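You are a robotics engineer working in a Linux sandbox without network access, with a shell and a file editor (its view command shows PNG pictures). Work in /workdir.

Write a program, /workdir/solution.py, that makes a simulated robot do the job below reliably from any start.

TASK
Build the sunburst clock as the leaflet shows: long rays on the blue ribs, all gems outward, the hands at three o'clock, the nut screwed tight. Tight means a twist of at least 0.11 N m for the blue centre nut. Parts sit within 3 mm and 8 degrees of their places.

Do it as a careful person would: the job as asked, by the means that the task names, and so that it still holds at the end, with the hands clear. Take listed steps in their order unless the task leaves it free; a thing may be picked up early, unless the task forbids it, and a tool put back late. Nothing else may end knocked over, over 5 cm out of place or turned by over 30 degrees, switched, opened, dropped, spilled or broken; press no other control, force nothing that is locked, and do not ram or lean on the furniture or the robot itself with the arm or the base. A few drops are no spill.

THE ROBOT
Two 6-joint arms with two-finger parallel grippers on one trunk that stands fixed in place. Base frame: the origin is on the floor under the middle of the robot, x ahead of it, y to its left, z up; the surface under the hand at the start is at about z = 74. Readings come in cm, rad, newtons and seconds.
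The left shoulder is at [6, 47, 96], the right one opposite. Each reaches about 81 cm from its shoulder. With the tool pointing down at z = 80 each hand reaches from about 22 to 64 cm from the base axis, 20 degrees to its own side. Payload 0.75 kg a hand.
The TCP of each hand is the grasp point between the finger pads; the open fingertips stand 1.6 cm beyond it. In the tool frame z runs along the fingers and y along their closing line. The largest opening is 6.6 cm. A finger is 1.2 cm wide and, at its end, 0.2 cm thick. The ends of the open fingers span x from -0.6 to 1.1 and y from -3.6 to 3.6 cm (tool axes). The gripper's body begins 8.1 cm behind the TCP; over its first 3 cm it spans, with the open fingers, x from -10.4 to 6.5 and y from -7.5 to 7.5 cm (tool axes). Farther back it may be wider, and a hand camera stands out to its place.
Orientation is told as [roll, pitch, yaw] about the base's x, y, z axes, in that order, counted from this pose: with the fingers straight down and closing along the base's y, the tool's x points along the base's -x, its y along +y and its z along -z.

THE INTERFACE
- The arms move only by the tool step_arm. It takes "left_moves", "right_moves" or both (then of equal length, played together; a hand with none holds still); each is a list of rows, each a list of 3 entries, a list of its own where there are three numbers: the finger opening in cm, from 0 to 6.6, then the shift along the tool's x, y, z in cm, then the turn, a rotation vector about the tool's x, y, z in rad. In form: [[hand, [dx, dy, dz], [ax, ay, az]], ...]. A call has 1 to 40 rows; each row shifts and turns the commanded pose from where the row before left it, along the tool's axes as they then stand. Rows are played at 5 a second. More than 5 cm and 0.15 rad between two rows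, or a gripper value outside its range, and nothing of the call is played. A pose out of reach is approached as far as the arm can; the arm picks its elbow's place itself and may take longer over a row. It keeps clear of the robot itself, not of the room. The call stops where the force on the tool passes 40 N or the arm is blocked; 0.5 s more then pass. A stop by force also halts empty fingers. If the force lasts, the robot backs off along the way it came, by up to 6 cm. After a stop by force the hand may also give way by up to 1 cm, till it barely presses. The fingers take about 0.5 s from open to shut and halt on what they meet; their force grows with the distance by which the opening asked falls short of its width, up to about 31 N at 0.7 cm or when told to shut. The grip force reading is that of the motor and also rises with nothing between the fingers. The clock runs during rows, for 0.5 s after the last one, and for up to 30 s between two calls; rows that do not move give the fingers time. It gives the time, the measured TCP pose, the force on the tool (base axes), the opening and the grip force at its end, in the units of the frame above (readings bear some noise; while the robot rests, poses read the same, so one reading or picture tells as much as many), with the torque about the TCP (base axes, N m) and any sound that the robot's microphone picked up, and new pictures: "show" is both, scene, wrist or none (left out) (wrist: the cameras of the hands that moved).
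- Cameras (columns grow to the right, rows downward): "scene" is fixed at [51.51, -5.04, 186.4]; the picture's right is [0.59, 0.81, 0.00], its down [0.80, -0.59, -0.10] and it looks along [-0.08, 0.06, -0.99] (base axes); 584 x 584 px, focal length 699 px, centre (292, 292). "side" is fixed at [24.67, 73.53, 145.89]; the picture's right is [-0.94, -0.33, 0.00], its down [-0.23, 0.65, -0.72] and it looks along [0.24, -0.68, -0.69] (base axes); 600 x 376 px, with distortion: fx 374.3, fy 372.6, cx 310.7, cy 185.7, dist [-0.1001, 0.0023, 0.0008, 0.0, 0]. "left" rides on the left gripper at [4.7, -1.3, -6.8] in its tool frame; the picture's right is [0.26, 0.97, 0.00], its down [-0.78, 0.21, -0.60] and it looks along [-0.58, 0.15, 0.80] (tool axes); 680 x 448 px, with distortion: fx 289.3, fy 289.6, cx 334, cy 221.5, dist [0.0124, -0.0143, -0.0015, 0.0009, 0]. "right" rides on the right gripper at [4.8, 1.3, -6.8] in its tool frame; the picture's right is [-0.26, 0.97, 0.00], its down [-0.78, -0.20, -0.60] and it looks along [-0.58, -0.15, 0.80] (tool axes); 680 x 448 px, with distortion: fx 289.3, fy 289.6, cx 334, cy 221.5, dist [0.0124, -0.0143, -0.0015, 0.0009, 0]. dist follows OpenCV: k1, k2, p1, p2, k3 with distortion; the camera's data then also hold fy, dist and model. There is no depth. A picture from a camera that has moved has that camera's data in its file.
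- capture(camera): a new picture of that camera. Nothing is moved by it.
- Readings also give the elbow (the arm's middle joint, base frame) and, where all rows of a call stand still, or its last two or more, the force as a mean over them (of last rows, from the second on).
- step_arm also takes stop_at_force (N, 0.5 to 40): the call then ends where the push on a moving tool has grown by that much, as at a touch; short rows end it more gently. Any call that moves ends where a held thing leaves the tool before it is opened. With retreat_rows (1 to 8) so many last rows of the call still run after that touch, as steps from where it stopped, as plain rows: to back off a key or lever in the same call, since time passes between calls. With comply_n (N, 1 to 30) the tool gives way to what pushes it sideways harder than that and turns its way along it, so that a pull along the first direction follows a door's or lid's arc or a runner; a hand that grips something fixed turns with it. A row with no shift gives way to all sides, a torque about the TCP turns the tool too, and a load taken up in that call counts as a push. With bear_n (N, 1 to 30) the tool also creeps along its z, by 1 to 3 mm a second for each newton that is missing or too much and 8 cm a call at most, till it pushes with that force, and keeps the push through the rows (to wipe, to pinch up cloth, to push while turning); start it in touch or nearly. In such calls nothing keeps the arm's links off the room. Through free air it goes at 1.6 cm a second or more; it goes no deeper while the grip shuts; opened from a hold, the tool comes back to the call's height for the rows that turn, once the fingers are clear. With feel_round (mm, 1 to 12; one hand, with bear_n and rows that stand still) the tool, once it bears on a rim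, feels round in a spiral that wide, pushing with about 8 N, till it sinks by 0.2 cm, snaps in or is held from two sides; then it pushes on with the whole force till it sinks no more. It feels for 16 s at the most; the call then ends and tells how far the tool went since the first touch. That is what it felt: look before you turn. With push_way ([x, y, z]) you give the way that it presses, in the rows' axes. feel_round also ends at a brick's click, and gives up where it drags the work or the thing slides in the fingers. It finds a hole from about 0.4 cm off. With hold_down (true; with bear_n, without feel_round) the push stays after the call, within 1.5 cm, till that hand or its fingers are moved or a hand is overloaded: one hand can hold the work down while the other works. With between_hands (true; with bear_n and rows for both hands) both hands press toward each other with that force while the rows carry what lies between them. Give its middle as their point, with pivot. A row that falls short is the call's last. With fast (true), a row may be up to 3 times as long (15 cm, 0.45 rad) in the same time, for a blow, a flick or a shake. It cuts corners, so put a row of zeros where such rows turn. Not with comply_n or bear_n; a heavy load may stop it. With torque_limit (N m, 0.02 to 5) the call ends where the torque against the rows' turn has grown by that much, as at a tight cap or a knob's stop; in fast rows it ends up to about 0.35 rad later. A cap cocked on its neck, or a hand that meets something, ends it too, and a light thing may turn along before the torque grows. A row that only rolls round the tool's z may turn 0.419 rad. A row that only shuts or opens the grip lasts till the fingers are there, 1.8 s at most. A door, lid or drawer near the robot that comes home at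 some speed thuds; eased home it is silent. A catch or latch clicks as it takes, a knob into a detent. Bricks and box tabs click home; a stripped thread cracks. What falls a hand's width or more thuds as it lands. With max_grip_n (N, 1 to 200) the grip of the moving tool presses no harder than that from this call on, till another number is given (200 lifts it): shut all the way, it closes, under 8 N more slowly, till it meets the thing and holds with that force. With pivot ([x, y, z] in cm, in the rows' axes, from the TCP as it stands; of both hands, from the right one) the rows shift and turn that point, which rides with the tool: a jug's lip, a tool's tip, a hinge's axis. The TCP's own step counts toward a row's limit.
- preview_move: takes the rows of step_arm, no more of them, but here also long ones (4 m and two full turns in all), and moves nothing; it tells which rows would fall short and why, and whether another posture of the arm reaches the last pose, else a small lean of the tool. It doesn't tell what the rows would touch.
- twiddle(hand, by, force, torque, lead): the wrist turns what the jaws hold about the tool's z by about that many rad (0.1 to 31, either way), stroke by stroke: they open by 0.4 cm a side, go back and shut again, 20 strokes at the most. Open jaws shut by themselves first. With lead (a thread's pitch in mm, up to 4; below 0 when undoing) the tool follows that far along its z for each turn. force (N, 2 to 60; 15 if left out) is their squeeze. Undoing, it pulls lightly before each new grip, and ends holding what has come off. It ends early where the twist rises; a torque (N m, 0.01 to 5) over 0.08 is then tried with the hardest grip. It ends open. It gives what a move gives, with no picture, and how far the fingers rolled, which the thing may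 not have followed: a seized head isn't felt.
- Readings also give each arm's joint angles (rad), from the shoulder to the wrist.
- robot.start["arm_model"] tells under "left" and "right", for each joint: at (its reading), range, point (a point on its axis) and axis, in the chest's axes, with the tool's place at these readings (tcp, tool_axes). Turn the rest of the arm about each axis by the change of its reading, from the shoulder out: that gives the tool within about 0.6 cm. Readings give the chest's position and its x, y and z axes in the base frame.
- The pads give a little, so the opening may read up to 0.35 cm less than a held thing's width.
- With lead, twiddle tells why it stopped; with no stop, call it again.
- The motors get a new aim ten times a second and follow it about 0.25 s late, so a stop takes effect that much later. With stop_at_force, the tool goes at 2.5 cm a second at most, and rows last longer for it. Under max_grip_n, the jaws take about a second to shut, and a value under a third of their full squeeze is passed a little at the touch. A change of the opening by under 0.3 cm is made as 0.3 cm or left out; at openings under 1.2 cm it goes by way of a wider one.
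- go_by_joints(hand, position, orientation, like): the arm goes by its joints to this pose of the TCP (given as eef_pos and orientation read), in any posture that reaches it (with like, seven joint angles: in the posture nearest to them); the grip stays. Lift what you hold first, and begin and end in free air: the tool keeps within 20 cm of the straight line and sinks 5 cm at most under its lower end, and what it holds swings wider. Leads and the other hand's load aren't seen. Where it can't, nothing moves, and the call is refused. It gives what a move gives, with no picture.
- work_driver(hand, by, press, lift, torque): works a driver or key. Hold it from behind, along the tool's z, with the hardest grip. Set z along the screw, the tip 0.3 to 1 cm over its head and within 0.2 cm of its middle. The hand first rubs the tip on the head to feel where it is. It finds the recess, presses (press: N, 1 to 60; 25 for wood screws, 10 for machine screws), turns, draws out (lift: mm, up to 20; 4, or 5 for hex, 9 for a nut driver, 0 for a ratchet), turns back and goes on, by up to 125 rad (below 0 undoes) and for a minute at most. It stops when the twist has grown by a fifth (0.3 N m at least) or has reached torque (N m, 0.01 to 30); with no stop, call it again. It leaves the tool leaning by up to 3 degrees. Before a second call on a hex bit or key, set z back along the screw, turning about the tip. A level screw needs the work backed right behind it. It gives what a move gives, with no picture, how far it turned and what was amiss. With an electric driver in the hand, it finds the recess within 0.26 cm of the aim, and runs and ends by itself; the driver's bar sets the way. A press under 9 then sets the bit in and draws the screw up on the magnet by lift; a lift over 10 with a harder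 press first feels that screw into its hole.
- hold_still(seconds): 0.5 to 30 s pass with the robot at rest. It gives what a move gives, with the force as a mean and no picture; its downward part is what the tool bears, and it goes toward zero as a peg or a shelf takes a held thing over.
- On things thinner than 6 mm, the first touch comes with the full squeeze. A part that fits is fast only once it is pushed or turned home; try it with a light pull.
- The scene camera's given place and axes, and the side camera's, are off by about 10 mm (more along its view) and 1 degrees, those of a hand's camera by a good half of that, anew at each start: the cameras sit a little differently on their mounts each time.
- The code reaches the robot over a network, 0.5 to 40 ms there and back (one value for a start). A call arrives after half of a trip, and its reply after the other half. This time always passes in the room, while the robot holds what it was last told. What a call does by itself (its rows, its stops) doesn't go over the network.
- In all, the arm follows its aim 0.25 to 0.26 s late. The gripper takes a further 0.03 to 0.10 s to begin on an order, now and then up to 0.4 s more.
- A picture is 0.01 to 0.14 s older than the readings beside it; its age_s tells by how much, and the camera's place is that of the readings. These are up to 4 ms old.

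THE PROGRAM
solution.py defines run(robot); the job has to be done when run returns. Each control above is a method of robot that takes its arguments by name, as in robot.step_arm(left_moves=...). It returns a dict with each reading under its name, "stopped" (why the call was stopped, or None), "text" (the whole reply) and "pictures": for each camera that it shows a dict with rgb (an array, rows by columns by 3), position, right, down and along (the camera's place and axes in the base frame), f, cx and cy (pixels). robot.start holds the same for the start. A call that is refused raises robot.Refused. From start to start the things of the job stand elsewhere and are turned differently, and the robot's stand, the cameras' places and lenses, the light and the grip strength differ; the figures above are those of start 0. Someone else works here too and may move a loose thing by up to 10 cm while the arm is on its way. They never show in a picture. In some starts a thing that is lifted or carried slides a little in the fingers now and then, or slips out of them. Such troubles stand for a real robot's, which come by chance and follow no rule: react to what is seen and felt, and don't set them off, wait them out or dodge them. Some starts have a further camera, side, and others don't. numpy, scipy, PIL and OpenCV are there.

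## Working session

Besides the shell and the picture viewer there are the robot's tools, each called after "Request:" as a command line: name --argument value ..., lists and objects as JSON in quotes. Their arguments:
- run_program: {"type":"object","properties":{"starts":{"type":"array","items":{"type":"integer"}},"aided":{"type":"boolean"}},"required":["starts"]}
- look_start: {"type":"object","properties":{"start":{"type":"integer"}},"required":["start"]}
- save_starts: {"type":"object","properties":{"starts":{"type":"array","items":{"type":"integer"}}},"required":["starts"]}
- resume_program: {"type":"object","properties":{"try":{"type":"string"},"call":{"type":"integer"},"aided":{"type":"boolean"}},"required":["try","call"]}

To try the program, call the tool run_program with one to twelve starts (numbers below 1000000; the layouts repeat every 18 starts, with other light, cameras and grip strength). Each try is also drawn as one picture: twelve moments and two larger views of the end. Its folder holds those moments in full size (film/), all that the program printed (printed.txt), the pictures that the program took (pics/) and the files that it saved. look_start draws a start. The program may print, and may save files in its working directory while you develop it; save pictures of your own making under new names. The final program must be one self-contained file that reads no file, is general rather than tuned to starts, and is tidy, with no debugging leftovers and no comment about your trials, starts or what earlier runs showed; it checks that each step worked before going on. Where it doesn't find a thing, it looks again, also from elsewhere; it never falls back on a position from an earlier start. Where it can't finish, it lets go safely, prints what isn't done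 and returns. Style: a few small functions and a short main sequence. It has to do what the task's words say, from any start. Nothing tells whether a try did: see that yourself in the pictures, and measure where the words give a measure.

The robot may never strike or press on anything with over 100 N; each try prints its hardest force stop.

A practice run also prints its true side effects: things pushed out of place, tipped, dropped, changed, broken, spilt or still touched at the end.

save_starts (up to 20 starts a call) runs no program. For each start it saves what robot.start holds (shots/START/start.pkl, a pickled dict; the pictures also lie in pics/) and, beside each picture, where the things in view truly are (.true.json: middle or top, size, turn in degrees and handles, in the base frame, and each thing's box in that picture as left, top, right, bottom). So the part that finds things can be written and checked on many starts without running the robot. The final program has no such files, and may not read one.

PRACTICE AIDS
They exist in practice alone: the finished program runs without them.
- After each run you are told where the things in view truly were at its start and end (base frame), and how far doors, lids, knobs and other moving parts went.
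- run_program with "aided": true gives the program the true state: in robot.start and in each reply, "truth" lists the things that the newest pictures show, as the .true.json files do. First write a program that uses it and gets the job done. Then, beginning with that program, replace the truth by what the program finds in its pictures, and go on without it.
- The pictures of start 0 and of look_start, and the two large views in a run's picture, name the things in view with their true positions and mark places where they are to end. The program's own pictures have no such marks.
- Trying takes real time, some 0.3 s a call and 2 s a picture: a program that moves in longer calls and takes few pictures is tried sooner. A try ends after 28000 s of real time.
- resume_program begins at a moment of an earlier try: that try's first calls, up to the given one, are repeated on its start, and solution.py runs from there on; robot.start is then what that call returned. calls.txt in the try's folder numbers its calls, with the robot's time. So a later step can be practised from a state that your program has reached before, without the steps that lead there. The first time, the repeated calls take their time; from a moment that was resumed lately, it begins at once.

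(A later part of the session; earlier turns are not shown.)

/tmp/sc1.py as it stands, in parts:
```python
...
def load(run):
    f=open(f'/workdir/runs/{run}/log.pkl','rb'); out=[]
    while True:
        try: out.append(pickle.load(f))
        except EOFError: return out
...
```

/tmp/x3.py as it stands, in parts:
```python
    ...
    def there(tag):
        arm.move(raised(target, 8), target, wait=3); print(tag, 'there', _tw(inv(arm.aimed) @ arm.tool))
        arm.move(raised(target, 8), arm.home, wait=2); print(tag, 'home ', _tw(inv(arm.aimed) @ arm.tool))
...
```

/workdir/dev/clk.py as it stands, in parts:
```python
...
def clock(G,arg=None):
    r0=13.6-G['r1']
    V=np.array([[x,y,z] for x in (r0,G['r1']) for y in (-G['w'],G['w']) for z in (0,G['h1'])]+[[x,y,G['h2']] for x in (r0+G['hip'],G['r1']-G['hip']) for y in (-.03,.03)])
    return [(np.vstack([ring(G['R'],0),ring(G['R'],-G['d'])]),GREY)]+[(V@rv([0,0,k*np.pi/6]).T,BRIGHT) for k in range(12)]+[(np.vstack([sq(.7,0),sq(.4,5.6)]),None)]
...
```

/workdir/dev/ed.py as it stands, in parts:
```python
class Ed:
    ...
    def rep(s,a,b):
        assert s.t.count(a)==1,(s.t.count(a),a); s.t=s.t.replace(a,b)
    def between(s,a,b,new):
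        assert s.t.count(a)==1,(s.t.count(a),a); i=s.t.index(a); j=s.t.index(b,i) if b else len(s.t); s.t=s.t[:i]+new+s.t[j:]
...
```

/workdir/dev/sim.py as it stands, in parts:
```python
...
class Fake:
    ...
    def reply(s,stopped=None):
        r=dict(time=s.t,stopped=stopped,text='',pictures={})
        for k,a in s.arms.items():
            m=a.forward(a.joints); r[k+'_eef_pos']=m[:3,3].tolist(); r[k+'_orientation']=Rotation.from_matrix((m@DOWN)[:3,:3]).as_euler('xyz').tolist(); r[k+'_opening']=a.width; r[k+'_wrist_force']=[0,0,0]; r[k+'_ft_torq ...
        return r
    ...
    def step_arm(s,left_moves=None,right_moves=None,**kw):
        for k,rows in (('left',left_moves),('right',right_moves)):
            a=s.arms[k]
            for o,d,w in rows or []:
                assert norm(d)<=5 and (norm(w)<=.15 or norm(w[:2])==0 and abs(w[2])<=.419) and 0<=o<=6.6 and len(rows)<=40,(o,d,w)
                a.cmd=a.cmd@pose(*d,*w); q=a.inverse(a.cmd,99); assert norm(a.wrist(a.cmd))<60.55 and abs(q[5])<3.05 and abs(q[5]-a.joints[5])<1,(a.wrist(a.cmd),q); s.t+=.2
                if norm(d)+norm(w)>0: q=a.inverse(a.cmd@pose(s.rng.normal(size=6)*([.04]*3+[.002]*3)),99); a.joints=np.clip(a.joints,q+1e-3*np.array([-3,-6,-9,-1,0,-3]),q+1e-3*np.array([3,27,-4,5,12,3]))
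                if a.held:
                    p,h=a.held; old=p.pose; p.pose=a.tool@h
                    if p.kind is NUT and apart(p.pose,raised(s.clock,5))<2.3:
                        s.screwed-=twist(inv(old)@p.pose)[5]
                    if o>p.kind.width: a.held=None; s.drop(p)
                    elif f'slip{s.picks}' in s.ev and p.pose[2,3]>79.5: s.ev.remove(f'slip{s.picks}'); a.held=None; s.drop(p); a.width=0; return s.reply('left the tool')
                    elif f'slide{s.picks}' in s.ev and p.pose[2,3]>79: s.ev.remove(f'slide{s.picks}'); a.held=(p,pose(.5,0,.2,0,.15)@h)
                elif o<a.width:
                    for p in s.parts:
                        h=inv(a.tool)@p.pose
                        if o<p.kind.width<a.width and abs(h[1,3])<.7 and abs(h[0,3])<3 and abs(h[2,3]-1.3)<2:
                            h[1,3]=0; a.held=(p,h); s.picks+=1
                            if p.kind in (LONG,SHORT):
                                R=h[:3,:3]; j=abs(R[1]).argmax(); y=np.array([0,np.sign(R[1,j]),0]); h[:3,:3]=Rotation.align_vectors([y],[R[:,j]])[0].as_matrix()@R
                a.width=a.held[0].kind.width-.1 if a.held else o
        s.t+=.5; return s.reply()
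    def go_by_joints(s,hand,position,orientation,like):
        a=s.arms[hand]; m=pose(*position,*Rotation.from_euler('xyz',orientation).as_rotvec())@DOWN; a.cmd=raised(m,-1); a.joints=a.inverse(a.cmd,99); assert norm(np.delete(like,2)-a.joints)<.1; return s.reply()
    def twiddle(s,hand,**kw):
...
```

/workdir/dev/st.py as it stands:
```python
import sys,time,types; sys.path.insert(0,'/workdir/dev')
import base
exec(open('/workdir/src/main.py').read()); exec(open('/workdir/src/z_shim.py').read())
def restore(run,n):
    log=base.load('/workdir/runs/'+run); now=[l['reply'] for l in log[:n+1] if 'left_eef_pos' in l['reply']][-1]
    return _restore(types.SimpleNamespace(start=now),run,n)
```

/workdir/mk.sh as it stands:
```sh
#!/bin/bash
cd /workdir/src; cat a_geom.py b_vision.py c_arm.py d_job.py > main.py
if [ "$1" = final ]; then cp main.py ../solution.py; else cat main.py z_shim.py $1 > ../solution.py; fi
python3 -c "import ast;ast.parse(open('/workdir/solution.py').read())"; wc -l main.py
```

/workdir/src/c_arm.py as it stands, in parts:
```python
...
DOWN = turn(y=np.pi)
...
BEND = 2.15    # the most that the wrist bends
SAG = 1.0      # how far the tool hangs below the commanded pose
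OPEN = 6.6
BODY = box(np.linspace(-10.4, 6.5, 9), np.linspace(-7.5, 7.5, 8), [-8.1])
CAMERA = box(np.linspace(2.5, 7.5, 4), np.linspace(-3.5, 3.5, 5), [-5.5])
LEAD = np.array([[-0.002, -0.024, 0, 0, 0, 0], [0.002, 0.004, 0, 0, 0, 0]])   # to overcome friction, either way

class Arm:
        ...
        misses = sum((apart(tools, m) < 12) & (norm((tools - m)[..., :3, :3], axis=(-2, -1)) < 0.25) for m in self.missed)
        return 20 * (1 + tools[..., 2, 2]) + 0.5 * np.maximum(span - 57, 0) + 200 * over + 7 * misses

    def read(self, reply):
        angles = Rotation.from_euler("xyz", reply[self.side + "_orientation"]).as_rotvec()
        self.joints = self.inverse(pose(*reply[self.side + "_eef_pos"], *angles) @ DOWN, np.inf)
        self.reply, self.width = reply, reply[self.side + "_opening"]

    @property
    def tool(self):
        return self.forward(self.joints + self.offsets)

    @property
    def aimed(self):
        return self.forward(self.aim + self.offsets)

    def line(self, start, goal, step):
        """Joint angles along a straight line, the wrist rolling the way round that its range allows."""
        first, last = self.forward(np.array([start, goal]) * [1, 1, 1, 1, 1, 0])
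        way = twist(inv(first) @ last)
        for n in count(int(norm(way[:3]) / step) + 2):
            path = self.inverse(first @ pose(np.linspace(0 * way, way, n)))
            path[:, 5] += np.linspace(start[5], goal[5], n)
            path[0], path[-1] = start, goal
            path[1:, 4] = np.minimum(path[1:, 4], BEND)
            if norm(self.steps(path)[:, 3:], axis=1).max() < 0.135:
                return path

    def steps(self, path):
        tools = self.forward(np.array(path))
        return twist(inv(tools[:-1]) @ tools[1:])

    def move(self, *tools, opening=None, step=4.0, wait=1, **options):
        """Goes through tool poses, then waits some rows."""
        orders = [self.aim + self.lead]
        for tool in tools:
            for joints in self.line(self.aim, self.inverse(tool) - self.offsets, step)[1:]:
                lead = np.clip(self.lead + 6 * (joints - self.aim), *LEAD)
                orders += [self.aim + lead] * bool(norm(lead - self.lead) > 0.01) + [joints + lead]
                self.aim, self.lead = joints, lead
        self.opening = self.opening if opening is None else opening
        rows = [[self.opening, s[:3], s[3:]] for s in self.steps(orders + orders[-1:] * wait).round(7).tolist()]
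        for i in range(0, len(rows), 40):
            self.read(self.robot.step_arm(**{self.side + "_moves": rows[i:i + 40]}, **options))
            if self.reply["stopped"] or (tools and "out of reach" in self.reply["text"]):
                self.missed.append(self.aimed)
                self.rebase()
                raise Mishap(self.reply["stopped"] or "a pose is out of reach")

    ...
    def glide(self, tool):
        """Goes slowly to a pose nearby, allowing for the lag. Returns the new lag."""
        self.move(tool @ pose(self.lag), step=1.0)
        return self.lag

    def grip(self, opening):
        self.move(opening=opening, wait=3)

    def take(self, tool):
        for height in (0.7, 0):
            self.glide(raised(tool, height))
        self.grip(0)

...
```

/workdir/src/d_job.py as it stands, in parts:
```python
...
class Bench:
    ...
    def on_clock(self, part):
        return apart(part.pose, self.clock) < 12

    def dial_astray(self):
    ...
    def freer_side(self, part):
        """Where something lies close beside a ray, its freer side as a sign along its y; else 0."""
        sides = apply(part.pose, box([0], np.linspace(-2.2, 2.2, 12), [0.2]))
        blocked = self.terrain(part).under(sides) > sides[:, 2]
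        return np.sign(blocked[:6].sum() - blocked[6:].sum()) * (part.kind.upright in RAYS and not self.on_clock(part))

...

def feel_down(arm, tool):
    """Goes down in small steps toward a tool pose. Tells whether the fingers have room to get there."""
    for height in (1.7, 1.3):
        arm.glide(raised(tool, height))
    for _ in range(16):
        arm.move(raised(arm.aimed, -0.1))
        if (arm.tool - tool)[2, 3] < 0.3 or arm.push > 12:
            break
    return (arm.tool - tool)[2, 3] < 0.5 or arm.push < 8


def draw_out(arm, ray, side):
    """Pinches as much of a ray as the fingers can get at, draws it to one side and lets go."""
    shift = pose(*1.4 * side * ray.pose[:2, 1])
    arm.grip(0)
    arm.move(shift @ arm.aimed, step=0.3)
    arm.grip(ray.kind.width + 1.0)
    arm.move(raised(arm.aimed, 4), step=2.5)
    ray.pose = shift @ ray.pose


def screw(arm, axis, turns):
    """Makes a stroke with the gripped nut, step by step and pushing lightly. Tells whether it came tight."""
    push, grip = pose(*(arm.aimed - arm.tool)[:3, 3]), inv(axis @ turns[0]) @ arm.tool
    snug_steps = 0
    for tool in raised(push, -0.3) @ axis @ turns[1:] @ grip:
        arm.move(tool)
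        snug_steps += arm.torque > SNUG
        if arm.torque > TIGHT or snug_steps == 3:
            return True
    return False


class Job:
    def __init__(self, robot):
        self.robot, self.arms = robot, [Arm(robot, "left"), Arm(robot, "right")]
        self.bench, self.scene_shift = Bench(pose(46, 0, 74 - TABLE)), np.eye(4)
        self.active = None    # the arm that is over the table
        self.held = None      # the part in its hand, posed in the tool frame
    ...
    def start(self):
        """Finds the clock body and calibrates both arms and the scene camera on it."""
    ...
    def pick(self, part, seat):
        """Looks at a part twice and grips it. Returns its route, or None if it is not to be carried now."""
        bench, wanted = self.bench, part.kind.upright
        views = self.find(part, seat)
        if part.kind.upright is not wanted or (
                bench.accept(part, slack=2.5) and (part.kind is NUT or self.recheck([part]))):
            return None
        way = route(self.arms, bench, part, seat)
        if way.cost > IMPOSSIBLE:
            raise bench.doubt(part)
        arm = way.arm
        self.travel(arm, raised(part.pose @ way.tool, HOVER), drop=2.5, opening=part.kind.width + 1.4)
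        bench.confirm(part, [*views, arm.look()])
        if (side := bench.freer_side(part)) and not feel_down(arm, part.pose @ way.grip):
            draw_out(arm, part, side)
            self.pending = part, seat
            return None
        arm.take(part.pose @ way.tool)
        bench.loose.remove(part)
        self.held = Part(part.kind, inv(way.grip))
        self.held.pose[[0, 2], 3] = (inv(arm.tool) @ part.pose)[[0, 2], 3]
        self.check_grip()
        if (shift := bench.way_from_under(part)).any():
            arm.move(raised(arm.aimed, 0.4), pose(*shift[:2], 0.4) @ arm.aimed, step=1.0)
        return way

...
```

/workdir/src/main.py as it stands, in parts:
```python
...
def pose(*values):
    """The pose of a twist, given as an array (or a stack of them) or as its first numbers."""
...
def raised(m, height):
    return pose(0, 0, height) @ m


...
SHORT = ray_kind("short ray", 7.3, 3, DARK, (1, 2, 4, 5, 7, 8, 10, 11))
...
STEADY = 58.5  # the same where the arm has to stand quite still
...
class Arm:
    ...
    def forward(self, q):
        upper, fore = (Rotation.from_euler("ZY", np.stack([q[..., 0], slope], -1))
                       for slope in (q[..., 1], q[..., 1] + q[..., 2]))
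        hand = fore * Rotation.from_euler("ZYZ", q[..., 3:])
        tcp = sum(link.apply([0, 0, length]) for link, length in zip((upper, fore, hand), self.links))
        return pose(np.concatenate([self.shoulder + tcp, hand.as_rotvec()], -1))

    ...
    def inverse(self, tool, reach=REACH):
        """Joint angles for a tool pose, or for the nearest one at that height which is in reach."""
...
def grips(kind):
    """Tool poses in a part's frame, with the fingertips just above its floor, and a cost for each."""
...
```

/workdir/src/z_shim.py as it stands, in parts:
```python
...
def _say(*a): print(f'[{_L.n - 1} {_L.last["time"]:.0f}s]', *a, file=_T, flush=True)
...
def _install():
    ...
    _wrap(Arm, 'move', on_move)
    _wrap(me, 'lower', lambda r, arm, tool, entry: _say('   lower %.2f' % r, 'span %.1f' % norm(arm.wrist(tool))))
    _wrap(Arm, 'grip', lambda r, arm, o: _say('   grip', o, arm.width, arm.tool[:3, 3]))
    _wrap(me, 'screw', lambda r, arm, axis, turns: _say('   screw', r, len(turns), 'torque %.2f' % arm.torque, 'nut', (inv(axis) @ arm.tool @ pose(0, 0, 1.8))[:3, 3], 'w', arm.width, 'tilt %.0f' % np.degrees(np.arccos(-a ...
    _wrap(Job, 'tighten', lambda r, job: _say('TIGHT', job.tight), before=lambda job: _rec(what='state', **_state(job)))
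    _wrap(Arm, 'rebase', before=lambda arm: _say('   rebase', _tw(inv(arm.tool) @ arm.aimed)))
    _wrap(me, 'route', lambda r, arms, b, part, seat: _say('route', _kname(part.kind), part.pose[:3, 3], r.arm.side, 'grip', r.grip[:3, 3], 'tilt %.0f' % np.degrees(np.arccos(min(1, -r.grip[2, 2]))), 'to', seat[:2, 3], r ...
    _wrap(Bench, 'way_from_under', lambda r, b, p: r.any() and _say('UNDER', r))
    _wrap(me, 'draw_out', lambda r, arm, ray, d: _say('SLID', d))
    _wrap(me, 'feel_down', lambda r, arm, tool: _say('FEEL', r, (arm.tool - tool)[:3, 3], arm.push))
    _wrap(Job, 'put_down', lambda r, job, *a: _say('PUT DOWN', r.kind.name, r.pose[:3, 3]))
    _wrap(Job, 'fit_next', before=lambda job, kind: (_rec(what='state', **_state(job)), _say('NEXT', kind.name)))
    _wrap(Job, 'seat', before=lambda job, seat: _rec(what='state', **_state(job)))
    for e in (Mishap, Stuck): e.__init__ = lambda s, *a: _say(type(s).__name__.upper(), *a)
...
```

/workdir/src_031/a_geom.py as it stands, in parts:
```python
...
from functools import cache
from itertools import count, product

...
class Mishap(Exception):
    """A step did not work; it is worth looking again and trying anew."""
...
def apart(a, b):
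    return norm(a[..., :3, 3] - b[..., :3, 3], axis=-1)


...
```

```bash
cd /workdir; cat > /tmp/d1.py <<'E'
import sys; sys.path.insert(0,'/workdir/dev')
from st import *
L=base.load('/workdir/runs/033_start76')
for n in (368,374,375):
    R=np.array([np.r_[r[1],r[2]] for r in L[n]['kw']['left_moves']]); print(n,len(R)); 
    if n==375: print(R[:28:2])
job=restore('033_start76',373); arm=job.arms[0]
print(arm.aim, arm.offsets, arm.aimed)
part=[p for p in job.bench.loose if abs(p.pose[0,3]-44.6)<1][0]
for tilt in (26,33,-26,-33):
  for g in grips(SHORT)[0]:
    if abs(np.degrees(np.arccos(-g[2,2]))-abs(tilt))<.5 and abs(g[0,3]+.54)<.05:
        above=part.pose@g; above[:3,3]=part.pose[:3,3]-above[:3,:3]@(-2.3,-3*np.sign(arm.mount[1,3]),9.5)
        t=arm.forward(arm.inverse(above,STEADY)); print(tilt,arm.inverse(t),arm.inverse(raised(t,105-t[2,3])))
E
python3 /tmp/d1.py; grep -n "^\[374 \|^\[373 " runs/033_start76/trace.txt | cut -c1-250; cat runs/033_start76/calls.txt | sed -n '374,376p' | cut -c1-200
```

```text
368 40
374 3
375 28
[[ 0.6  -0.21 -1.25  0.01 -0.02  0.01]
 [ 1.28  2.04 -0.44  0.02 -0.02  0.  ]
 [ 1.27  2.01 -0.57  0.02 -0.02  0.  ]
 [ 1.25  1.98 -0.69  0.01 -0.03  0.  ]
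 [ 1.22  1.95 -0.8   0.01 -0.03  0.  ]
 [ 1.19  1.93 -0.91  0.01 -0.03  0.  ]
 [ 1.15  1.91 -0.99  0.   -0.03  0.  ]
 [ 1.1   1.9  -1.06 -0.   -0.03  0.  ]
 [ 1.05  1.89 -1.12 -0.01 -0.03  0.  ]
 [ 0.99  1.89 -1.16 -0.01 -0.03  0.  ]
 [ 0.93  1.9  -1.18 -0.01 -0.03  0.  ]
 [ 0.88  1.92 -1.18 -0.02 -0.02  0.  ]
 [ 0.87  1.96 -1.18 -0.02 -0.02  0.  ]
 [ 0.83  1.99 -1.15 -0.02 -0.02  0.  ]]
[ 1.01 -0.16  1.77 -0.08  1.53  0.94] [-0.03  0.    0.    0.08 -0.    0.04] [[ -1.   0.   0.  20.]
 [  0.   1.   0.  68.]
 [ -0.   0.  -1. 105.]
 [  0.   0.   0.   1.]]
33 [-0.54  1.22  0.53 -0.3   1.9  -0.56] [-0.54  1.    0.25 -0.4   2.35 -0.75]
-33 [-0.54  1.22  0.53 -0.3   1.9  -0.56] [-0.54  1.    0.25 -0.4   2.35 -0.75]
874:[373 817s] parts 10 built nut(54.1,18.6,15) dial(60.8,-37.1,5) minute hand(51.6,-48.6,0) hour hand(64.1,-51.1,170) short ray(37.3,27.6,155) short ray(44.6,18.6,0)
875:[373 817s] NEXT short ray
876:[373 817s] route short ray [44.58 18.63 75.58] left grip [-0.54  0.    1.05] tilt 33 to [-3.92  6.8 ] None
877:[374 819s]    grip 6.6 6.6 [ 19.93  67.93 105.2 ]
374 819.0 s step_arm
375 822.0 s step_arm
376 823.1 s step_arm
```

```bash
cd /workdir; grep -n "options\|count(" src/[a-d]_*.py | cut -c1-140; python3 - <<'E'
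import sys; sys.path.insert(0,'/workdir/dev')
from ed import Ed
with Ed('a_geom.py') as e:
    e.rep('from itertools import count, product','from itertools import product')
with Ed('c_arm.py') as e:
    e.rep('''SAG = 1.0      # how far the tool hangs below the commanded pose
''','')
    e.rep('''LEAD = np.array([[-0.002, -0.024, 0, 0, 0, 0], [0.002, 0.004, 0, 0, 0, 0]])   # to overcome friction, either way''',
          '''LEAD = np.array([[-0.002, -0.039, 0, 0, 0, 0], [0.002, -0.011, 0, 0, 0, 0]])   # against sag and friction, either way''')
    e.between('        for n in count(','    def steps(','''        for n in range(int(norm(way[:3]) / step) + 2, 400):
            path = self.inverse(first @ pose(np.linspace(0 * way, way, n)))
            path[:, 5] += np.linspace(start[5], goal[5], n)
            path[0], path[-1] = start, goal
            path[:, 4] = np.minimum(path[:, 4], max(BEND, start[4]))
            if (norm(self.steps(path).reshape(-1, 2, 3), axis=2) < (4.2, 0.135)).all():
                return path
        raise Mishap("there is no smooth way to a pose")

''')
    e.between('    def move(self','    @property\n    def lag','''    def move(self, *tools, opening=None, step=4.0, wait=1):
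        """Goes through tool poses, then waits some rows."""
        path, orders = [self.aim], [self.aim + self.lead]
        for tool in tools:
            path.extend(self.line(path[-1], self.inverse(tool) - self.offsets, step)[1:])
        for joints in path[1:]:
            lead = np.clip(self.lead + 6 * (joints - self.aim), *LEAD)
            orders += [self.aim + lead] * bool(norm(lead - self.lead) > 0.01) + [joints + lead]
            self.aim, self.lead = joints, lead
        self.opening = self.opening if opening is None else opening
        rows = [[self.opening, s[:3], s[3:]] for s in self.steps(orders + orders[-1:] * wait).round(7).tolist()]
        for i in range(0, len(rows), 40):
            try:
                self.read(self.robot.step_arm(**{self.side + "_moves": rows[i:i + 40]}))
            except self.robot.Refused as refusal:
                raise self.miss(refusal)
            if self.reply["stopped"] or (tools and "out of reach" in self.reply["text"]):
                raise self.miss(self.reply["stopped"] or "a pose is out of reach")

    def miss(self, reason):
        """Notes that the aim was not reached. Returns the mishap."""
        self.missed.append(self.aimed)
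        self.rebase()
        return Mishap(reason)

    def rebase(self):
        self.aim, self.lead = self.joints, np.zeros(6)

    def settle(self):
        """Commands the aim as an absolute pose, so that errors of the relative rows do not add up."""
        tool = self.forward(self.aim + self.lead)
        angles = Rotation.from_matrix((tool @ DOWN)[:3, :3]).as_euler("xyz")
        with suppress(self.robot.Refused):
            self.read(self.robot.go_by_joints(hand=self.side, position=tool[:3, 3].tolist(), orientation=angles.tolist(),
                                              like=np.insert(self.aim, 2, 0).tolist()))

''')
with Ed('d_job.py') as e:
    e.rep('''        return apart(part.pose, self.clock) < 12
''','''        return apart(part.pose, self.clock) < 12 and part.pose[2, 3] > self.clock[2, 3] - 1
''')
    e.between('def feel_down(','def screw(','''def feel_down(arm, tool):
    """Goes down in small steps toward a tool pose. Tells whether the fingers have room to get there."""
    for _ in range(25):
        arm.move(raised(arm.aimed, -0.1))
        height = (arm.tool - tool)[2, 3]
        if height < 0.2 or arm.push > 12:
            break
    return height < 0.27


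def draw_out(arm, ray, tool, side):
    """Pinches as much of a ray as the fingers can get at, or bears on its top, and draws it to one side."""
    shift = pose(*1.4 * side * ray.pose[:2, 1])
    arm.grip(0)
    if arm.width < 0.5:
        feel_down(arm, tool)
    arm.move(shift @ arm.aimed, step=0.3)
    arm.grip(arm.width + 1.0)
    arm.move(raised(arm.aimed, 4), step=2.5)
    ray.pose = shift @ ray.pose


def take_part(arm, part, tool, side):
    """Grips a part. If it has no room on one side, it may only get drawn to the other. Tells whether it is gripped."""
    if not side:
        arm.take(tool)
        return True
    tool = pose(*0.2 * side * part.pose[:2, 1]) @ tool
    for height in (1.7, 1.3):
        arm.glide(raised(tool, height))
    if feel_down(arm, tool):
        arm.grip(0)
        return True
    draw_out(arm, part, tool, side)
    return False


''')
    e.between('        if (side := bench.freer_side(part)) and not','        bench.loose.remove(part)\n        self.held','''        if not take_part(arm, part, part.pose @ way.tool, bench.freer_side(part)):
            self.pending = part, seat
            return None
''')
with Ed('z_shim.py') as e:
    e.rep("lambda r, arm, ray, d: _say('SLID', d)","lambda r, arm, ray, t, d: _say('SLID', d)")
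E
sed -i 's/a.cmd=raised(m,-1); a.joints=a.inverse(a.cmd,99);/a.cmd=m; a.joints=a.inverse(a.cmd,99)+[0,.015,0,0,0,0];/; s/q=a.inverse(a.cmd@pose(s.rng.normal(size=6)\*(\[.04\]\*3+\[.002\]\*3)),99);/q=a.inverse(a.cmd@pose(s.rng.normal(size=6)*([.04]*3+[.002]*3)),99)+[0,.015,0,0,0,0];/' dev/sim.py; grep -c "\[0,.015,0,0,0,0\]" dev/sim.py; ./mk.sh; dev/tr.sh 033_start76 124 130 | cut -c1-200; grep "glide" runs/033_start76/trace.txt | sed -n '5,14p' | cut -c1-200
```

```text
src/c_arm.py:76:        for n in count(int(norm(way[:3]) / step) + 2):
src/c_arm.py:88:    def move(self, *tools, opening=None, step=4.0, wait=1, **options):
src/c_arm.py:99:            self.read(self.robot.step_arm(**{self.side + "_moves": rows[i:i + 40]}, **options))
2
1275 main.py
[125 284s]    located long ray [ 41.77 -11.4   75.65   0.33  -0.69  86.86] tilt 1
[128 288s] UNDER [-0.5  0.  -0. ]
[66 151s]       glide right [ 41.64 -12.66  77.55] err mm [-1.87 -1.62  4.55] deg [-0.28  0.32 -0.14] lag [-5.03 -1.92 10.64] F [-9.6, -7.3, 16.4]
[93 216s]       glide right [ 41.63 -13.27  77.51] err mm [-1.35  1.01  7.31] deg [-0.14  0.41  0.08] lag [-4.59  0.45 13.39] F [-5.9, -4.5, 20.1]
[104 238s]       glide right [ 41.55 -12.77  77.53] err mm [ 0.59 -0.02  8.79] deg [ 0.5   0.09 -0.62] lag [-0.11 -2.07 14.44] F [-7.7, -7.7, 23.0]
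[115 260s]       glide right [ 41.64 -12.32  77.4 ] err mm [-0.79 -1.05  7.73] deg [-0.28 -0.18 -0.51] lag [-1.09 -3.82 13.56] F [-8.2, -8.5, 17.8]
[126 285s]       glide right [ 41.6  -14.49  77.54] err mm [-0.77 -1.03  1.97] deg [-0.05  0.2   0.08] lag [-0.38 -3.04  7.84] F [-1.8, -3.7, 12.0]
[127 286s]       glide right [ 41.6  -14.49  76.84] err mm [ 0.45 -0.93  8.35] deg [ 0.23 -0.03  0.19] lag [ 0.03 -3.97 16.19] F [-11.0, -11.5, 28.0]
[132 295s]       glide right [ 47.44 -11.3   81.18] err mm [-1.63 -3.23 -3.61] deg [-0.53  0.03  0.49] lag [-3.38 -4.03 -1.41] F [-11.6, -9.6, 0.6]
[133 296s]       glide right [ 47.44 -11.3   80.58] err mm [ 0.68  1.56 -0.09] deg [ 0.07  0.24 -0.15] lag [-2.74 -2.43 -1.53] F [-12.9, -9.4, 0.9]
[152 345s]       glide left [61.23 18.71 77.53] err mm [-2.81  0.1  -0.74] deg [ 0.44  0.41 -0.06] lag [-6.1   4.11 -1.58] F [-11.4, 6.4, 2.3]
[153 346s]       glide left [61.23 18.71 76.83] err mm [ 2.12 -2.13  2.3 ] deg [-0.32 -0.58 -0.  ] lag [-3.97  1.96  0.65] F [-1.4, 2.3, 2.9]
```

```bash
cd /workdir; cat mk.sh; wc -l src/*; ls runs | tail -20
```

```text
#!/bin/bash
cd /workdir/src; cat a_geom.py b_vision.py c_arm.py d_job.py > main.py
if [ "$1" = final ]; then cp main.py ../solution.py; else cat main.py z_shim.py $1 > ../solution.py; fi
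python3 -c "import ast;ast.parse(open('/workdir/solution.py').read())"; wc -l main.py
   191 src/a_geom.py
   147 src/b_vision.py
   258 src/c_arm.py
   679 src/d_job.py
  1275 src/main.py
   100 src/z_shim.py
  2650 total
029_start62
030_start58
030_start59
030_start65
030_start70
030_start80
030_start85
031_start20
031_start23
031_start24
031_start27
031_start28
031_start31
032_start28
033_start19
033_start33
033_start35
033_start36
033_start61
033_start76
```

```bash
cd /workdir; cat src/a_geom.py src/c_arm.py
```

```text
"""Builds the sunburst clock: long rays, short rays, dial, hour hand, minute hand, nut.

The scene camera tells roughly where things lie. Each hand's camera is calibrated on the bare
clock body, then measures every part before it is gripped, in the grip, and on its seat.
Units are cm and rad; a pose is a 4x4 matrix, a twist a shift and a rotation vector.
"""
from contextlib import suppress
from dataclasses import dataclass, replace
from functools import cache
from itertools import product

import cv2
import numpy as np
from numpy.linalg import inv, norm
from scipy.optimize import least_squares, linear_sum_assignment
from scipy.spatial.transform import Rotation

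random = np.random.default_rng(0)


class Mishap(Exception):
    """A step did not work; it is worth looking again and trying anew."""


class Stuck(Exception):
    """The job cannot go on."""


# ---------------------------------------------------------------- poses

def pose(*values):
    """The pose of a twist, given as an array (or a stack of them) or as its first numbers."""
    t = np.array(values[0] if np.ndim(values[0]) else (values + (0,) * 6)[:6], float)
    m = np.tile(np.eye(4), t.shape[:-1] + (1, 1))
    m[..., :3, :3] = Rotation.from_rotvec(t[..., 3:]).as_matrix()
    m[..., :3, 3] = t[..., :3]
    return m


def twist(m):
    return np.concatenate([m[..., :3, 3], Rotation.from_matrix(m[..., :3, :3]).as_rotvec()], -1)


def turn(x=0.0, y=0.0, z=0.0):
    return pose(0, 0, 0, x, y, z)


def spins(angles):
    return pose(np.outer(angles, (0, 0, 0, 0, 0, 1)))


def raised(m, height):
    return pose(0, 0, height) @ m


def levelled(m, z):
    return pose(*m[:2, 3], z, 0, 0, np.arctan2(m[1, 0], m[0, 0]))


def apart(a, b):
    return norm(a[..., :3, 3] - b[..., :3, 3], axis=-1)


def apply(m, points):
    return points @ np.swapaxes(m[..., :3, :3], -1, -2) + m[..., None, :3, 3]


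# ---------------------------------------------------------------- what things look like
# A shape is a convex point set and the mix of red, green and blue in which it outshines what
# borders on it (None: it only hides; ANY: it just differs). Later shapes cover earlier ones.

PALE, GREY, BRIGHT = (-1, 1, 1), (-1.5, 1.5, 0), (0, 0, 1)
DARK, BLUE, PINK = (-1, 0, 0), (-1, 0, 1), (0.5, -1.3, 1.1)
GLOSSY_BLACK, MIRROR, ANY = (-1.8, 1.2, 0.2), (-0.8, 0, 0), (0, 0, 0)


def box(xs, ys, zs):
    return np.array(list(product(xs, ys, zs)), float)


def square(width, *zs):
    return box((-width / 2, width / 2), (-width / 2, width / 2), zs)


def rings(*radii_and_heights, sides=24, x=0.0):
    angles = np.arange(sides) * 2 * np.pi / sides
    return np.array([[x + r * np.cos(a), r * np.sin(a), z]
                     for r, z in radii_and_heights for a in angles])


def placed(shapes, frame):
    return [(apply(frame, points), colour) for points, colour in shapes]


def corners(shapes):
    return np.vstack([points for points, _ in shapes])


def bar_shapes(length, width, height):
    ends, sides = (-length / 2, length / 2), (-width / 2, width / 2)
    return [(box(ends, sides, (-height / 2, height / 2)), None), (box(ends, sides, [height / 2]), PALE)]


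def ray_shapes(length, tiles, gem_colour):
    starts = np.linspace(2.56 - length / 2, length / 2 - 2.43, tiles)
    return [*bar_shapes(length, 1.3, 1.16),
            *[(box((x, x + 0.9), (-0.45, 0.45), [0.63]), MIRROR) for x in starts],
            (rings((0.59, 0.63), (0.3, 0.92), sides=12, x=length / 2 - 0.72), gem_colour)]


def hand_shapes(length, hole, colour):
    faces = (0.05, 0.3)
    pointer = np.vstack([box([1], (-0.3, 0.3), faces), box([length - 1.2], (-0.46, 0.46), faces),
                         box([length], [0], faces)])
    return [(pointer, colour), (rings((1.1, 0), (1.1, 0.9)), colour), (square(hole, 0.9), ANY)]


def finger_shapes(opening):
    """The two fingers in the tool frame; only their tapered ends are known well."""
    def cut(z):
        along = (1.6 - z) / 3.1
        return box((-0.16 - 1.075 * along, 0.83 + 0.628 * along),
                   opening / 2 + np.array([0.007 + 0.291 * along, 0.167 + 1.34 * along]), [z])
    return [(np.vstack([cut(low), cut(high)]) * [1, side, 1], colour)
            for low, high, colour in ((1.6, -1.5, DARK), (-1.4, -5.5, None)) for side in (-1, 1)]


RIB = np.vstack([box((5.0, 8.6), (-0.246, 0.246), (0, 0.56)), box((5.21, 8.39), (-0.03, 0.03), [0.78])])
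CLOCK = [(rings((10.46, 0), (10.46, -0.5), sides=48), GREY),
         *[(apply(turn(z=hour * np.pi / 6), RIB), BRIGHT if hour % 3 else BLUE) for hour in range(12)],
         (np.vstack([square(1.4, 0, 2.5), rings((0.3, 5.4), sides=8)]), None)]
MAT, TABLE = -2.1, -3.1   # heights in the clock's frame
BOARD = box((-15.8, 16), (-43, 43), [MAT])
RIM_AND_LEAFLET = [box((16 + step, 40), (-60, 60), [MAT + 0.6 + 1.7 * max(step - 2, 0)]) for step in range(15)]
TRUNK = [box((0, 20), (-80, 80), [84]), *(rings((10, 94), x=6) + (0, y, 0) for y in (-47, 47))]   # in the base frame


@dataclass(eq=False)
class Kind:
    """A kind of part. Its frame has x toward the gem, the 12 or the pointer, and z up."""
    name: str
    shapes: list
    width: float              # between the fingers
    floor: float              # height that the fingertips have to stay above
    headings: tuple           # ways that the hand may face when it grips
    seats: list               # where it ends, in the clock's frame
    entry: float              # height over its seat at which it first meets the rib or the post
    offsets: tuple = (0.0,)   # places along x where it may be gripped
    rolls: tuple = (0.0,)     # how it may be rolled when it is met or seated, for some more reach
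    upright: "Kind" = None    # what it is when it has not fallen over
    righting: tuple = (0.0, 0.0)   # the turn with which it is put down so that it comes upright

    def __post_init__(self):
        self.upright = self.upright or self
        self.bottom = corners(self.shapes)[:, 2].min()


@dataclass(eq=False)
class Part:
    kind: Kind
    pose: np.ndarray

    @property
    def shapes(self):
        return placed(self.kind.shapes, self.pose)


def ray_kind(name, length, tiles, gem_colour, hours):
    seats = [turn(z=hour * np.pi / 6) @ pose(4.2 + length / 2, 0, 0.58) for hour in hours]
    return Kind(name, ray_shapes(length, tiles, gem_colour), 1.3, -0.58, (0, np.pi), seats, 0.8,
                offsets=tuple(np.arange(0.5, 2 - length / 2, -1)), rolls=(0, 0.1, -0.1))


ANY_WAY = tuple(np.radians(np.arange(0, 360, 15)))
ALONG_POINTER = tuple(a for a in ANY_WAY if abs(np.cos(a)) > 0.7)
LONG = ray_kind("long ray", 9.8, 5, BLUE, (0, 3, 6, 9))
SHORT = ray_kind("short ray", 7.3, 3, DARK, (1, 2, 4, 5, 7, 8, 10, 11))
DIAL = Kind("dial", [(rings((6, 0), (6, 0.4)), PALE), (rings((0.3, 0.45), (0.15, 0.65), sides=8, x=5.5), PINK),
                     (rings((1.55, 1.5)), MIRROR), (square(1.5, 1.5), ANY)], 3.1, 0.5, ANY_WAY, [pose(0, 0, 1.2)], 4.2)
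HOUR = Kind("hour hand", hand_shapes(3.6, 1.1, GLOSSY_BLACK), 2.2, 0, ALONG_POINTER,
            [pose(0, 0, 2.7, 0, 0, -np.pi / 2)], 2.7)
MINUTE = Kind("minute hand", hand_shapes(5.4, 0.8, PINK), 2.2, 0, ALONG_POINTER, [pose(0, 0, 3.6)], 1.8)
NUT = Kind("nut", [(rings((1.2, 0), (1.2, 1.6), (0.55, 2.2), sides=12), BLUE)], 2.35, 0, ANY_WAY[1::2],
           [pose(0, 0, 5.0)], 0.3)   # its seat is where its thread starts
RAYS, HANDS, ORDER = (LONG, SHORT), (HOUR, MINUTE), (LONG, SHORT, DIAL, HOUR, MINUTE, NUT)
FALLEN = {ray: replace(ray, shapes=bar_shapes(np.ptp(corners(ray.shapes)[:, 0]), 1.22, 1.3), width=1.2, floor=-0.3,
                       offsets=(0.0,), righting=(-0.95, 0)) for ray in RAYS}   # on its side, the gem toward -y
FALLEN[NUT] = replace(NUT, shapes=placed(NUT.shapes, turn(y=np.pi / 2) @ pose(0, 0, -1)), floor=-1.16,
                      headings=(0, np.pi), righting=(0, -1.2))   # on its side, the cap toward x


# ---------------------------------------------------------------- moving

DOWN = turn(y=np.pi)
REACH = 60.1   # of the wrist from the shoulder, just short of a straight elbow
STEADY = 58.5  # the same where the arm has to stand quite still
BEND = 2.15    # the most that the wrist bends
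OPEN = 6.6
BODY = box(np.linspace(-10.4, 6.5, 9), np.linspace(-7.5, 7.5, 8), [-8.1])
CAMERA = box(np.linspace(2.5, 7.5, 4), np.linspace(-3.5, 3.5, 5), [-5.5])
LEAD = np.array([[-0.002, -0.039, 0, 0, 0, 0], [0.002, -0.011, 0, 0, 0, 0]])   # against sag and friction, either way


class Arm:
    """One arm. Its readings are off by a fixed angle at each joint, which calibration finds."""

    def __init__(self, robot, side):
        model = robot.start["arm_model"][side]
        shoulder, elbow, wrist = np.array(model["point"])[[1, 3, 5]]
        self.links = norm([elbow - shoulder, wrist - elbow, model["tcp"] - wrist], axis=1)
        self.shoulder = shoulder + robot.start["chest position"]
        self.home = pose(20, 68 * np.sign(shoulder[1]), 105) @ DOWN
        self.robot, self.side, self.opening = robot, side, OPEN
        self.missed = []   # tool poses that it failed to get to
        self.read(robot.start)
        self.aim, self.lead, self.offsets = self.joints, np.zeros(6), np.zeros(6)
        self.mount = inv(self.tool) @ camera_place(robot.start["pictures"][side])

    def forward(self, q):
        upper, fore = (Rotation.from_euler("ZY", np.stack([q[..., 0], slope], -1))
                       for slope in (q[..., 1], q[..., 1] + q[..., 2]))
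        hand = fore * Rotation.from_euler("ZYZ", q[..., 3:])
        tcp = sum(link.apply([0, 0, length]) for link, length in zip((upper, fore, hand), self.links))
        return pose(np.concatenate([self.shoulder + tcp, hand.as_rotvec()], -1))

    def wrist(self, tool):
        return tool[..., :3, 3] - self.links[2] * tool[..., :3, 2] - self.shoulder

    def inverse(self, tool, reach=REACH):
        """Joint angles for a tool pose, or for the nearest one at that height which is in reach."""
        x, y, z = self.wrist(tool).T
        span = np.minimum(norm([x, y, z], axis=0), reach)
        first, second = (np.arccos(np.minimum((a * a + span ** 2 - b * b) / (2 * a * span), 1))
                         for a, b in (self.links[:2], self.links[1::-1]))
        swing, slope = np.arctan2(y, x), np.arccos(z / span)
        fore = Rotation.from_euler("ZY", np.stack([swing, slope + second], -1))
        hand = (fore.inv() * Rotation.from_matrix(tool[..., :3, :3])).as_euler("ZYZ")
        return np.concatenate([np.stack([swing, slope - first, first + second], -1), hand], -1)

    def strain(self, tools, lift):
        """How awkward tool poses are, and those up to lift above them; far over 20 is impossible."""
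        q = self.inverse(tools) - self.offsets
        span = np.maximum(*(norm(self.wrist(raised(tools, h)), axis=-1) for h in (0, lift)))
        from_trunk = norm((self.wrist(tools) + self.shoulder)[..., :2], axis=-1)
        over = np.maximum([span - 59.5, 28 - from_trunk, abs(q[..., 5]) - 2.85, q[..., 4] - 2.05, 0.3 - q[..., 4]], 0).sum(0)
        misses = sum((apart(tools, m) < 12) & (norm((tools - m)[..., :3, :3], axis=(-2, -1)) < 0.25) for m in self.missed)
        return 20 * (1 + tools[..., 2, 2]) + 0.5 * np.maximum(span - 57, 0) + 200 * over + 7 * misses

    def read(self, reply):
        angles = Rotation.from_euler("xyz", reply[self.side + "_orientation"]).as_rotvec()
        self.joints = self.inverse(pose(*reply[self.side + "_eef_pos"], *angles) @ DOWN, np.inf)
        self.reply, self.width = reply, reply[self.side + "_opening"]

    @property
    def tool(self):
        return self.forward(self.joints + self.offsets)

    @property
    def aimed(self):
        return self.forward(self.aim + self.offsets)

    def line(self, start, goal, step):
        """Joint angles along a straight line, the wrist rolling the way round that its range allows."""
        first, last = self.forward(np.array([start, goal]) * [1, 1, 1, 1, 1, 0])
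        way = twist(inv(first) @ last)
        for n in range(int(norm(way[:3]) / step) + 2, 400):
            path = self.inverse(first @ pose(np.linspace(0 * way, way, n)))
            path[:, 5] += np.linspace(start[5], goal[5], n)
            path[0], path[-1] = start, goal
            path[:, 4] = np.minimum(path[:, 4], max(BEND, start[4]))
            if (norm(self.steps(path).reshape(-1, 2, 3), axis=2) < (4.2, 0.135)).all():
                return path
        raise Mishap("there is no smooth way to a pose")

    def steps(self, path):
        tools = self.forward(np.array(path))
        return twist(inv(tools[:-1]) @ tools[1:])

    def move(self, *tools, opening=None, step=4.0, wait=1):
        """Goes through tool poses, then waits some rows."""
        path, orders = [self.aim], [self.aim + self.lead]
        for tool in tools:
            path.extend(self.line(path[-1], self.inverse(tool) - self.offsets, step)[1:])
        for joints in path[1:]:
            lead = np.clip(self.lead + 6 * (joints - self.aim), *LEAD)
            orders += [self.aim + lead] * bool(norm(lead - self.lead) > 0.01) + [joints + lead]
            self.aim, self.lead = joints, lead
        self.opening = self.opening if opening is None else opening
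        rows = [[self.opening, s[:3], s[3:]] for s in self.steps(orders + orders[-1:] * wait).round(7).tolist()]
        for i in range(0, len(rows), 40):
            try:
                self.read(self.robot.step_arm(**{self.side + "_moves": rows[i:i + 40]}))
            except self.robot.Refused as refusal:
                raise self.miss(refusal)
            if self.reply["stopped"] or (tools and "out of reach" in self.reply["text"]):
                raise self.miss(self.reply["stopped"] or "a pose is out of reach")

    def miss(self, reason):
        """Notes that the aim was not reached. Returns the mishap."""
        self.missed.append(self.aimed)
        self.rebase()
        return Mishap(reason)

    def rebase(self):
        self.aim, self.lead = self.joints, np.zeros(6)

    def settle(self):
        """Commands the aim as an absolute pose, so that errors of the relative rows do not add up."""
        tool = self.forward(self.aim + self.lead)
        angles = Rotation.from_matrix((tool @ DOWN)[:3, :3]).as_euler("xyz")
        with suppress(self.robot.Refused):
            self.read(self.robot.go_by_joints(hand=self.side, position=tool[:3, 3].tolist(), orientation=angles.tolist(),
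                                              like=np.insert(self.aim, 2, 0).tolist()))

    @property
    def lag(self):
        """The twist by which the aim lies beyond the tool."""
        return twist(inv(self.tool) @ self.aimed)

    @property
    def torque(self):
        """The torque against the tool's clockwise turn."""
        return -self.tool[:3, 2] @ self.reply[self.side + "_ft_torque"]

    @property
    def push(self):
        """The force with which the tool bears down."""
        return self.reply[self.side + "_wrist_force"][2]

    def glide(self, tool):
        """Goes slowly to a pose nearby, allowing for the lag. Returns the new lag."""
        self.move(tool @ pose(self.lag), step=1.0)
        return self.lag

    def grip(self, opening):
        self.move(opening=opening, wait=3)

    def take(self, tool):
        for height in (0.7, 0):
            self.glide(raised(tool, height))
        self.grip(0)

    def picture(self):
        return self.robot.capture(camera=self.side)["pictures"][self.side]

    def view(self, picture, joints):
        tool = self.forward(joints + self.offsets)
        return View(picture, tool @ self.mount).hide(finger_shapes(self.width + 0.05), tool)

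    def look(self):
        return self.view(self.picture(), self.joints)


def gripper_points(opening):
    """Points on the fingers, the camera and the gripper's body, in the tool frame."""
    fingers = [np.linspace(points[:4], points[4:], 4).reshape(-1, 3) for points, _ in finger_shapes(opening)]
    return np.vstack([*fingers, CAMERA, BODY])


class Terrain:
    """The height of some solids, each grown sideways by a margin, at each place round the clock."""
    CELL = 0.25

    def __init__(self, clock, solids, margin=0.25):
        self.corner = clock[:2, 3] - (40, 80)
        self.heights = np.full((640, 320), clock[2, 3] + TABLE, np.float32)
        for points in sorted(solids, key=lambda p: p[:, 2].max()):
            fill(self.heights, (points[:, :2] - self.corner) / self.CELL, points[:, 2].max())
        self.heights = cv2.dilate(self.heights, np.ones((2 * round(margin / self.CELL) + 1,) * 2))

    def under(self, points):
        i, j = np.clip(((points[..., :2] - self.corner) / self.CELL).round().astype(int), 0, (319, 639)).T
        return self.heights[j, i].T

    def depth(self, frames, points):
        """How far the deepest of the points would stick in something, for each frame."""
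        spots = apply(frames, points)
        return (self.under(spots) - spots[..., 2]).max(-1)


# ---------------------------------------------------------------- calibrating

CLOCK_VIEWS = ((-2.4, 0.45, 0.0), (-1.6, 0.3, 0.7), (-0.8, 0.55, -0.3), (0.0, 0.2, 0.0),
               (0.8, 0.55, 0.3), (1.6, 0.3, -0.7), (2.4, 0.45, 0.0))   # roll, lean, lean's bearing
MOUNT_SIGMA = np.array([0.5, 0.5, 0.5, 0.008, 0.008, 0.008])
OFFSET_SIGMA = np.array([0.03, 0.012, 0.012, 0.06, 0.06, 0.06])


def clock_views(arm, clock):
    ahead = np.arctan2(*(clock[:2, 3] - arm.shoulder[:2])[::-1])
    return [pose(*clock[:3, 3], 0, 0, ahead + bearing) @ turn(y=-lean) @ turn(z=roll - bearing) @ DOWN @ pose(4, 0, -14)
            for roll, lean, bearing in CLOCK_VIEWS]


def sighting(view, found):
    """A fitted pose in the camera's frame, and the matrix that scales its errors to unit size."""
    covariance = inv(found.information + np.eye(6)) + np.diag([0.03] * 3 + [0.002] * 3) ** 2
    return inv(view.place) @ found.pose, inv(np.linalg.cholesky(covariance))


def sight_fingers(arm, pictures):
    """Finds the tool frame from the hand's camera; in the mean picture only the fingers stay sharp."""
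    view = View({**pictures[0], "rgb": np.mean([p["rgb"] for p in pictures], 0)}, arm.mount)
    found = fit([view], finger_shapes(arm.width), np.eye(4), MOUNT_SIGMA, 40)
    if found.support < 0.4:
        raise Stuck(f"the {arm.side} camera does not show the fingers")
    return sighting(view, found)


def adjust(arms, clock, fingers, sightings):
    """Sets the arms' offsets and mounts so that all sightings agree. Returns the clock's pose."""
    mounts = {arm: inv(fingers[arm][0]) for arm in arms}

    def errors(x):
        seen = []
        for arm, values in zip(arms, x[4:].reshape(-1, 12)):
            arm.offsets, arm.mount = values[:6], pose(values[6:]) @ mounts[arm]
            joints, poses, scales = map(np.array, zip(*sightings[arm]))
            cameras = arm.forward(joints + arm.offsets) @ arm.mount
            off = twist(inv(cameras @ poses) @ clock @ pose(*x[:3], 0, 0, x[3]))
            seen += [*np.einsum("nij,nj->ni", scales, off), fingers[arm][1] @ values[6:], arm.offsets / OFFSET_SIGMA]
        return np.r_[np.ravel(seen), x[:4] / (3, 3, 0.25, 0.05)]

    x = np.zeros(4 + 12 * len(arms))
    for loss in ("soft_l1", "cauchy"):
        x = least_squares(errors, x, loss=loss, f_scale=2, x_scale="jac", max_nfev=30).x
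    errors(x)
    return clock @ pose(*x[:3], 0, 0, x[3])


def calibrate(arms, clock, shots):
    """shots: for each arm, (joint angles, picture) pairs that show the bare clock. Returns its pose."""
    fingers = {arm: sight_fingers(arm, [picture for _, picture in shots[arm]]) for arm in arms}
    for arm in arms:
        arm.mount = inv(fingers[arm][0])
    for sigma, reach in (((3, 3, 2, 0.08, 0.08, 0.08), 50), ((0.5, 0.5, 0.5, 0.02, 0.02, 0.02), 8)):
        sightings = {arm: [] for arm in arms}
        for arm in arms:
            for joints, picture in shots[arm]:
                view = arm.view(picture, joints)
                found = fit([view], CLOCK, clock, sigma, reach)
                if found.support > 0.55:
                    sightings[arm].append((joints, *sighting(view, found)))
            if len(sightings[arm]) < (2 if reach > 10 else 5):
                raise Stuck(f"the {arm.side} camera does not show the clock well enough")
        clock = adjust(arms, clock, fingers, sightings)
    return clock
```

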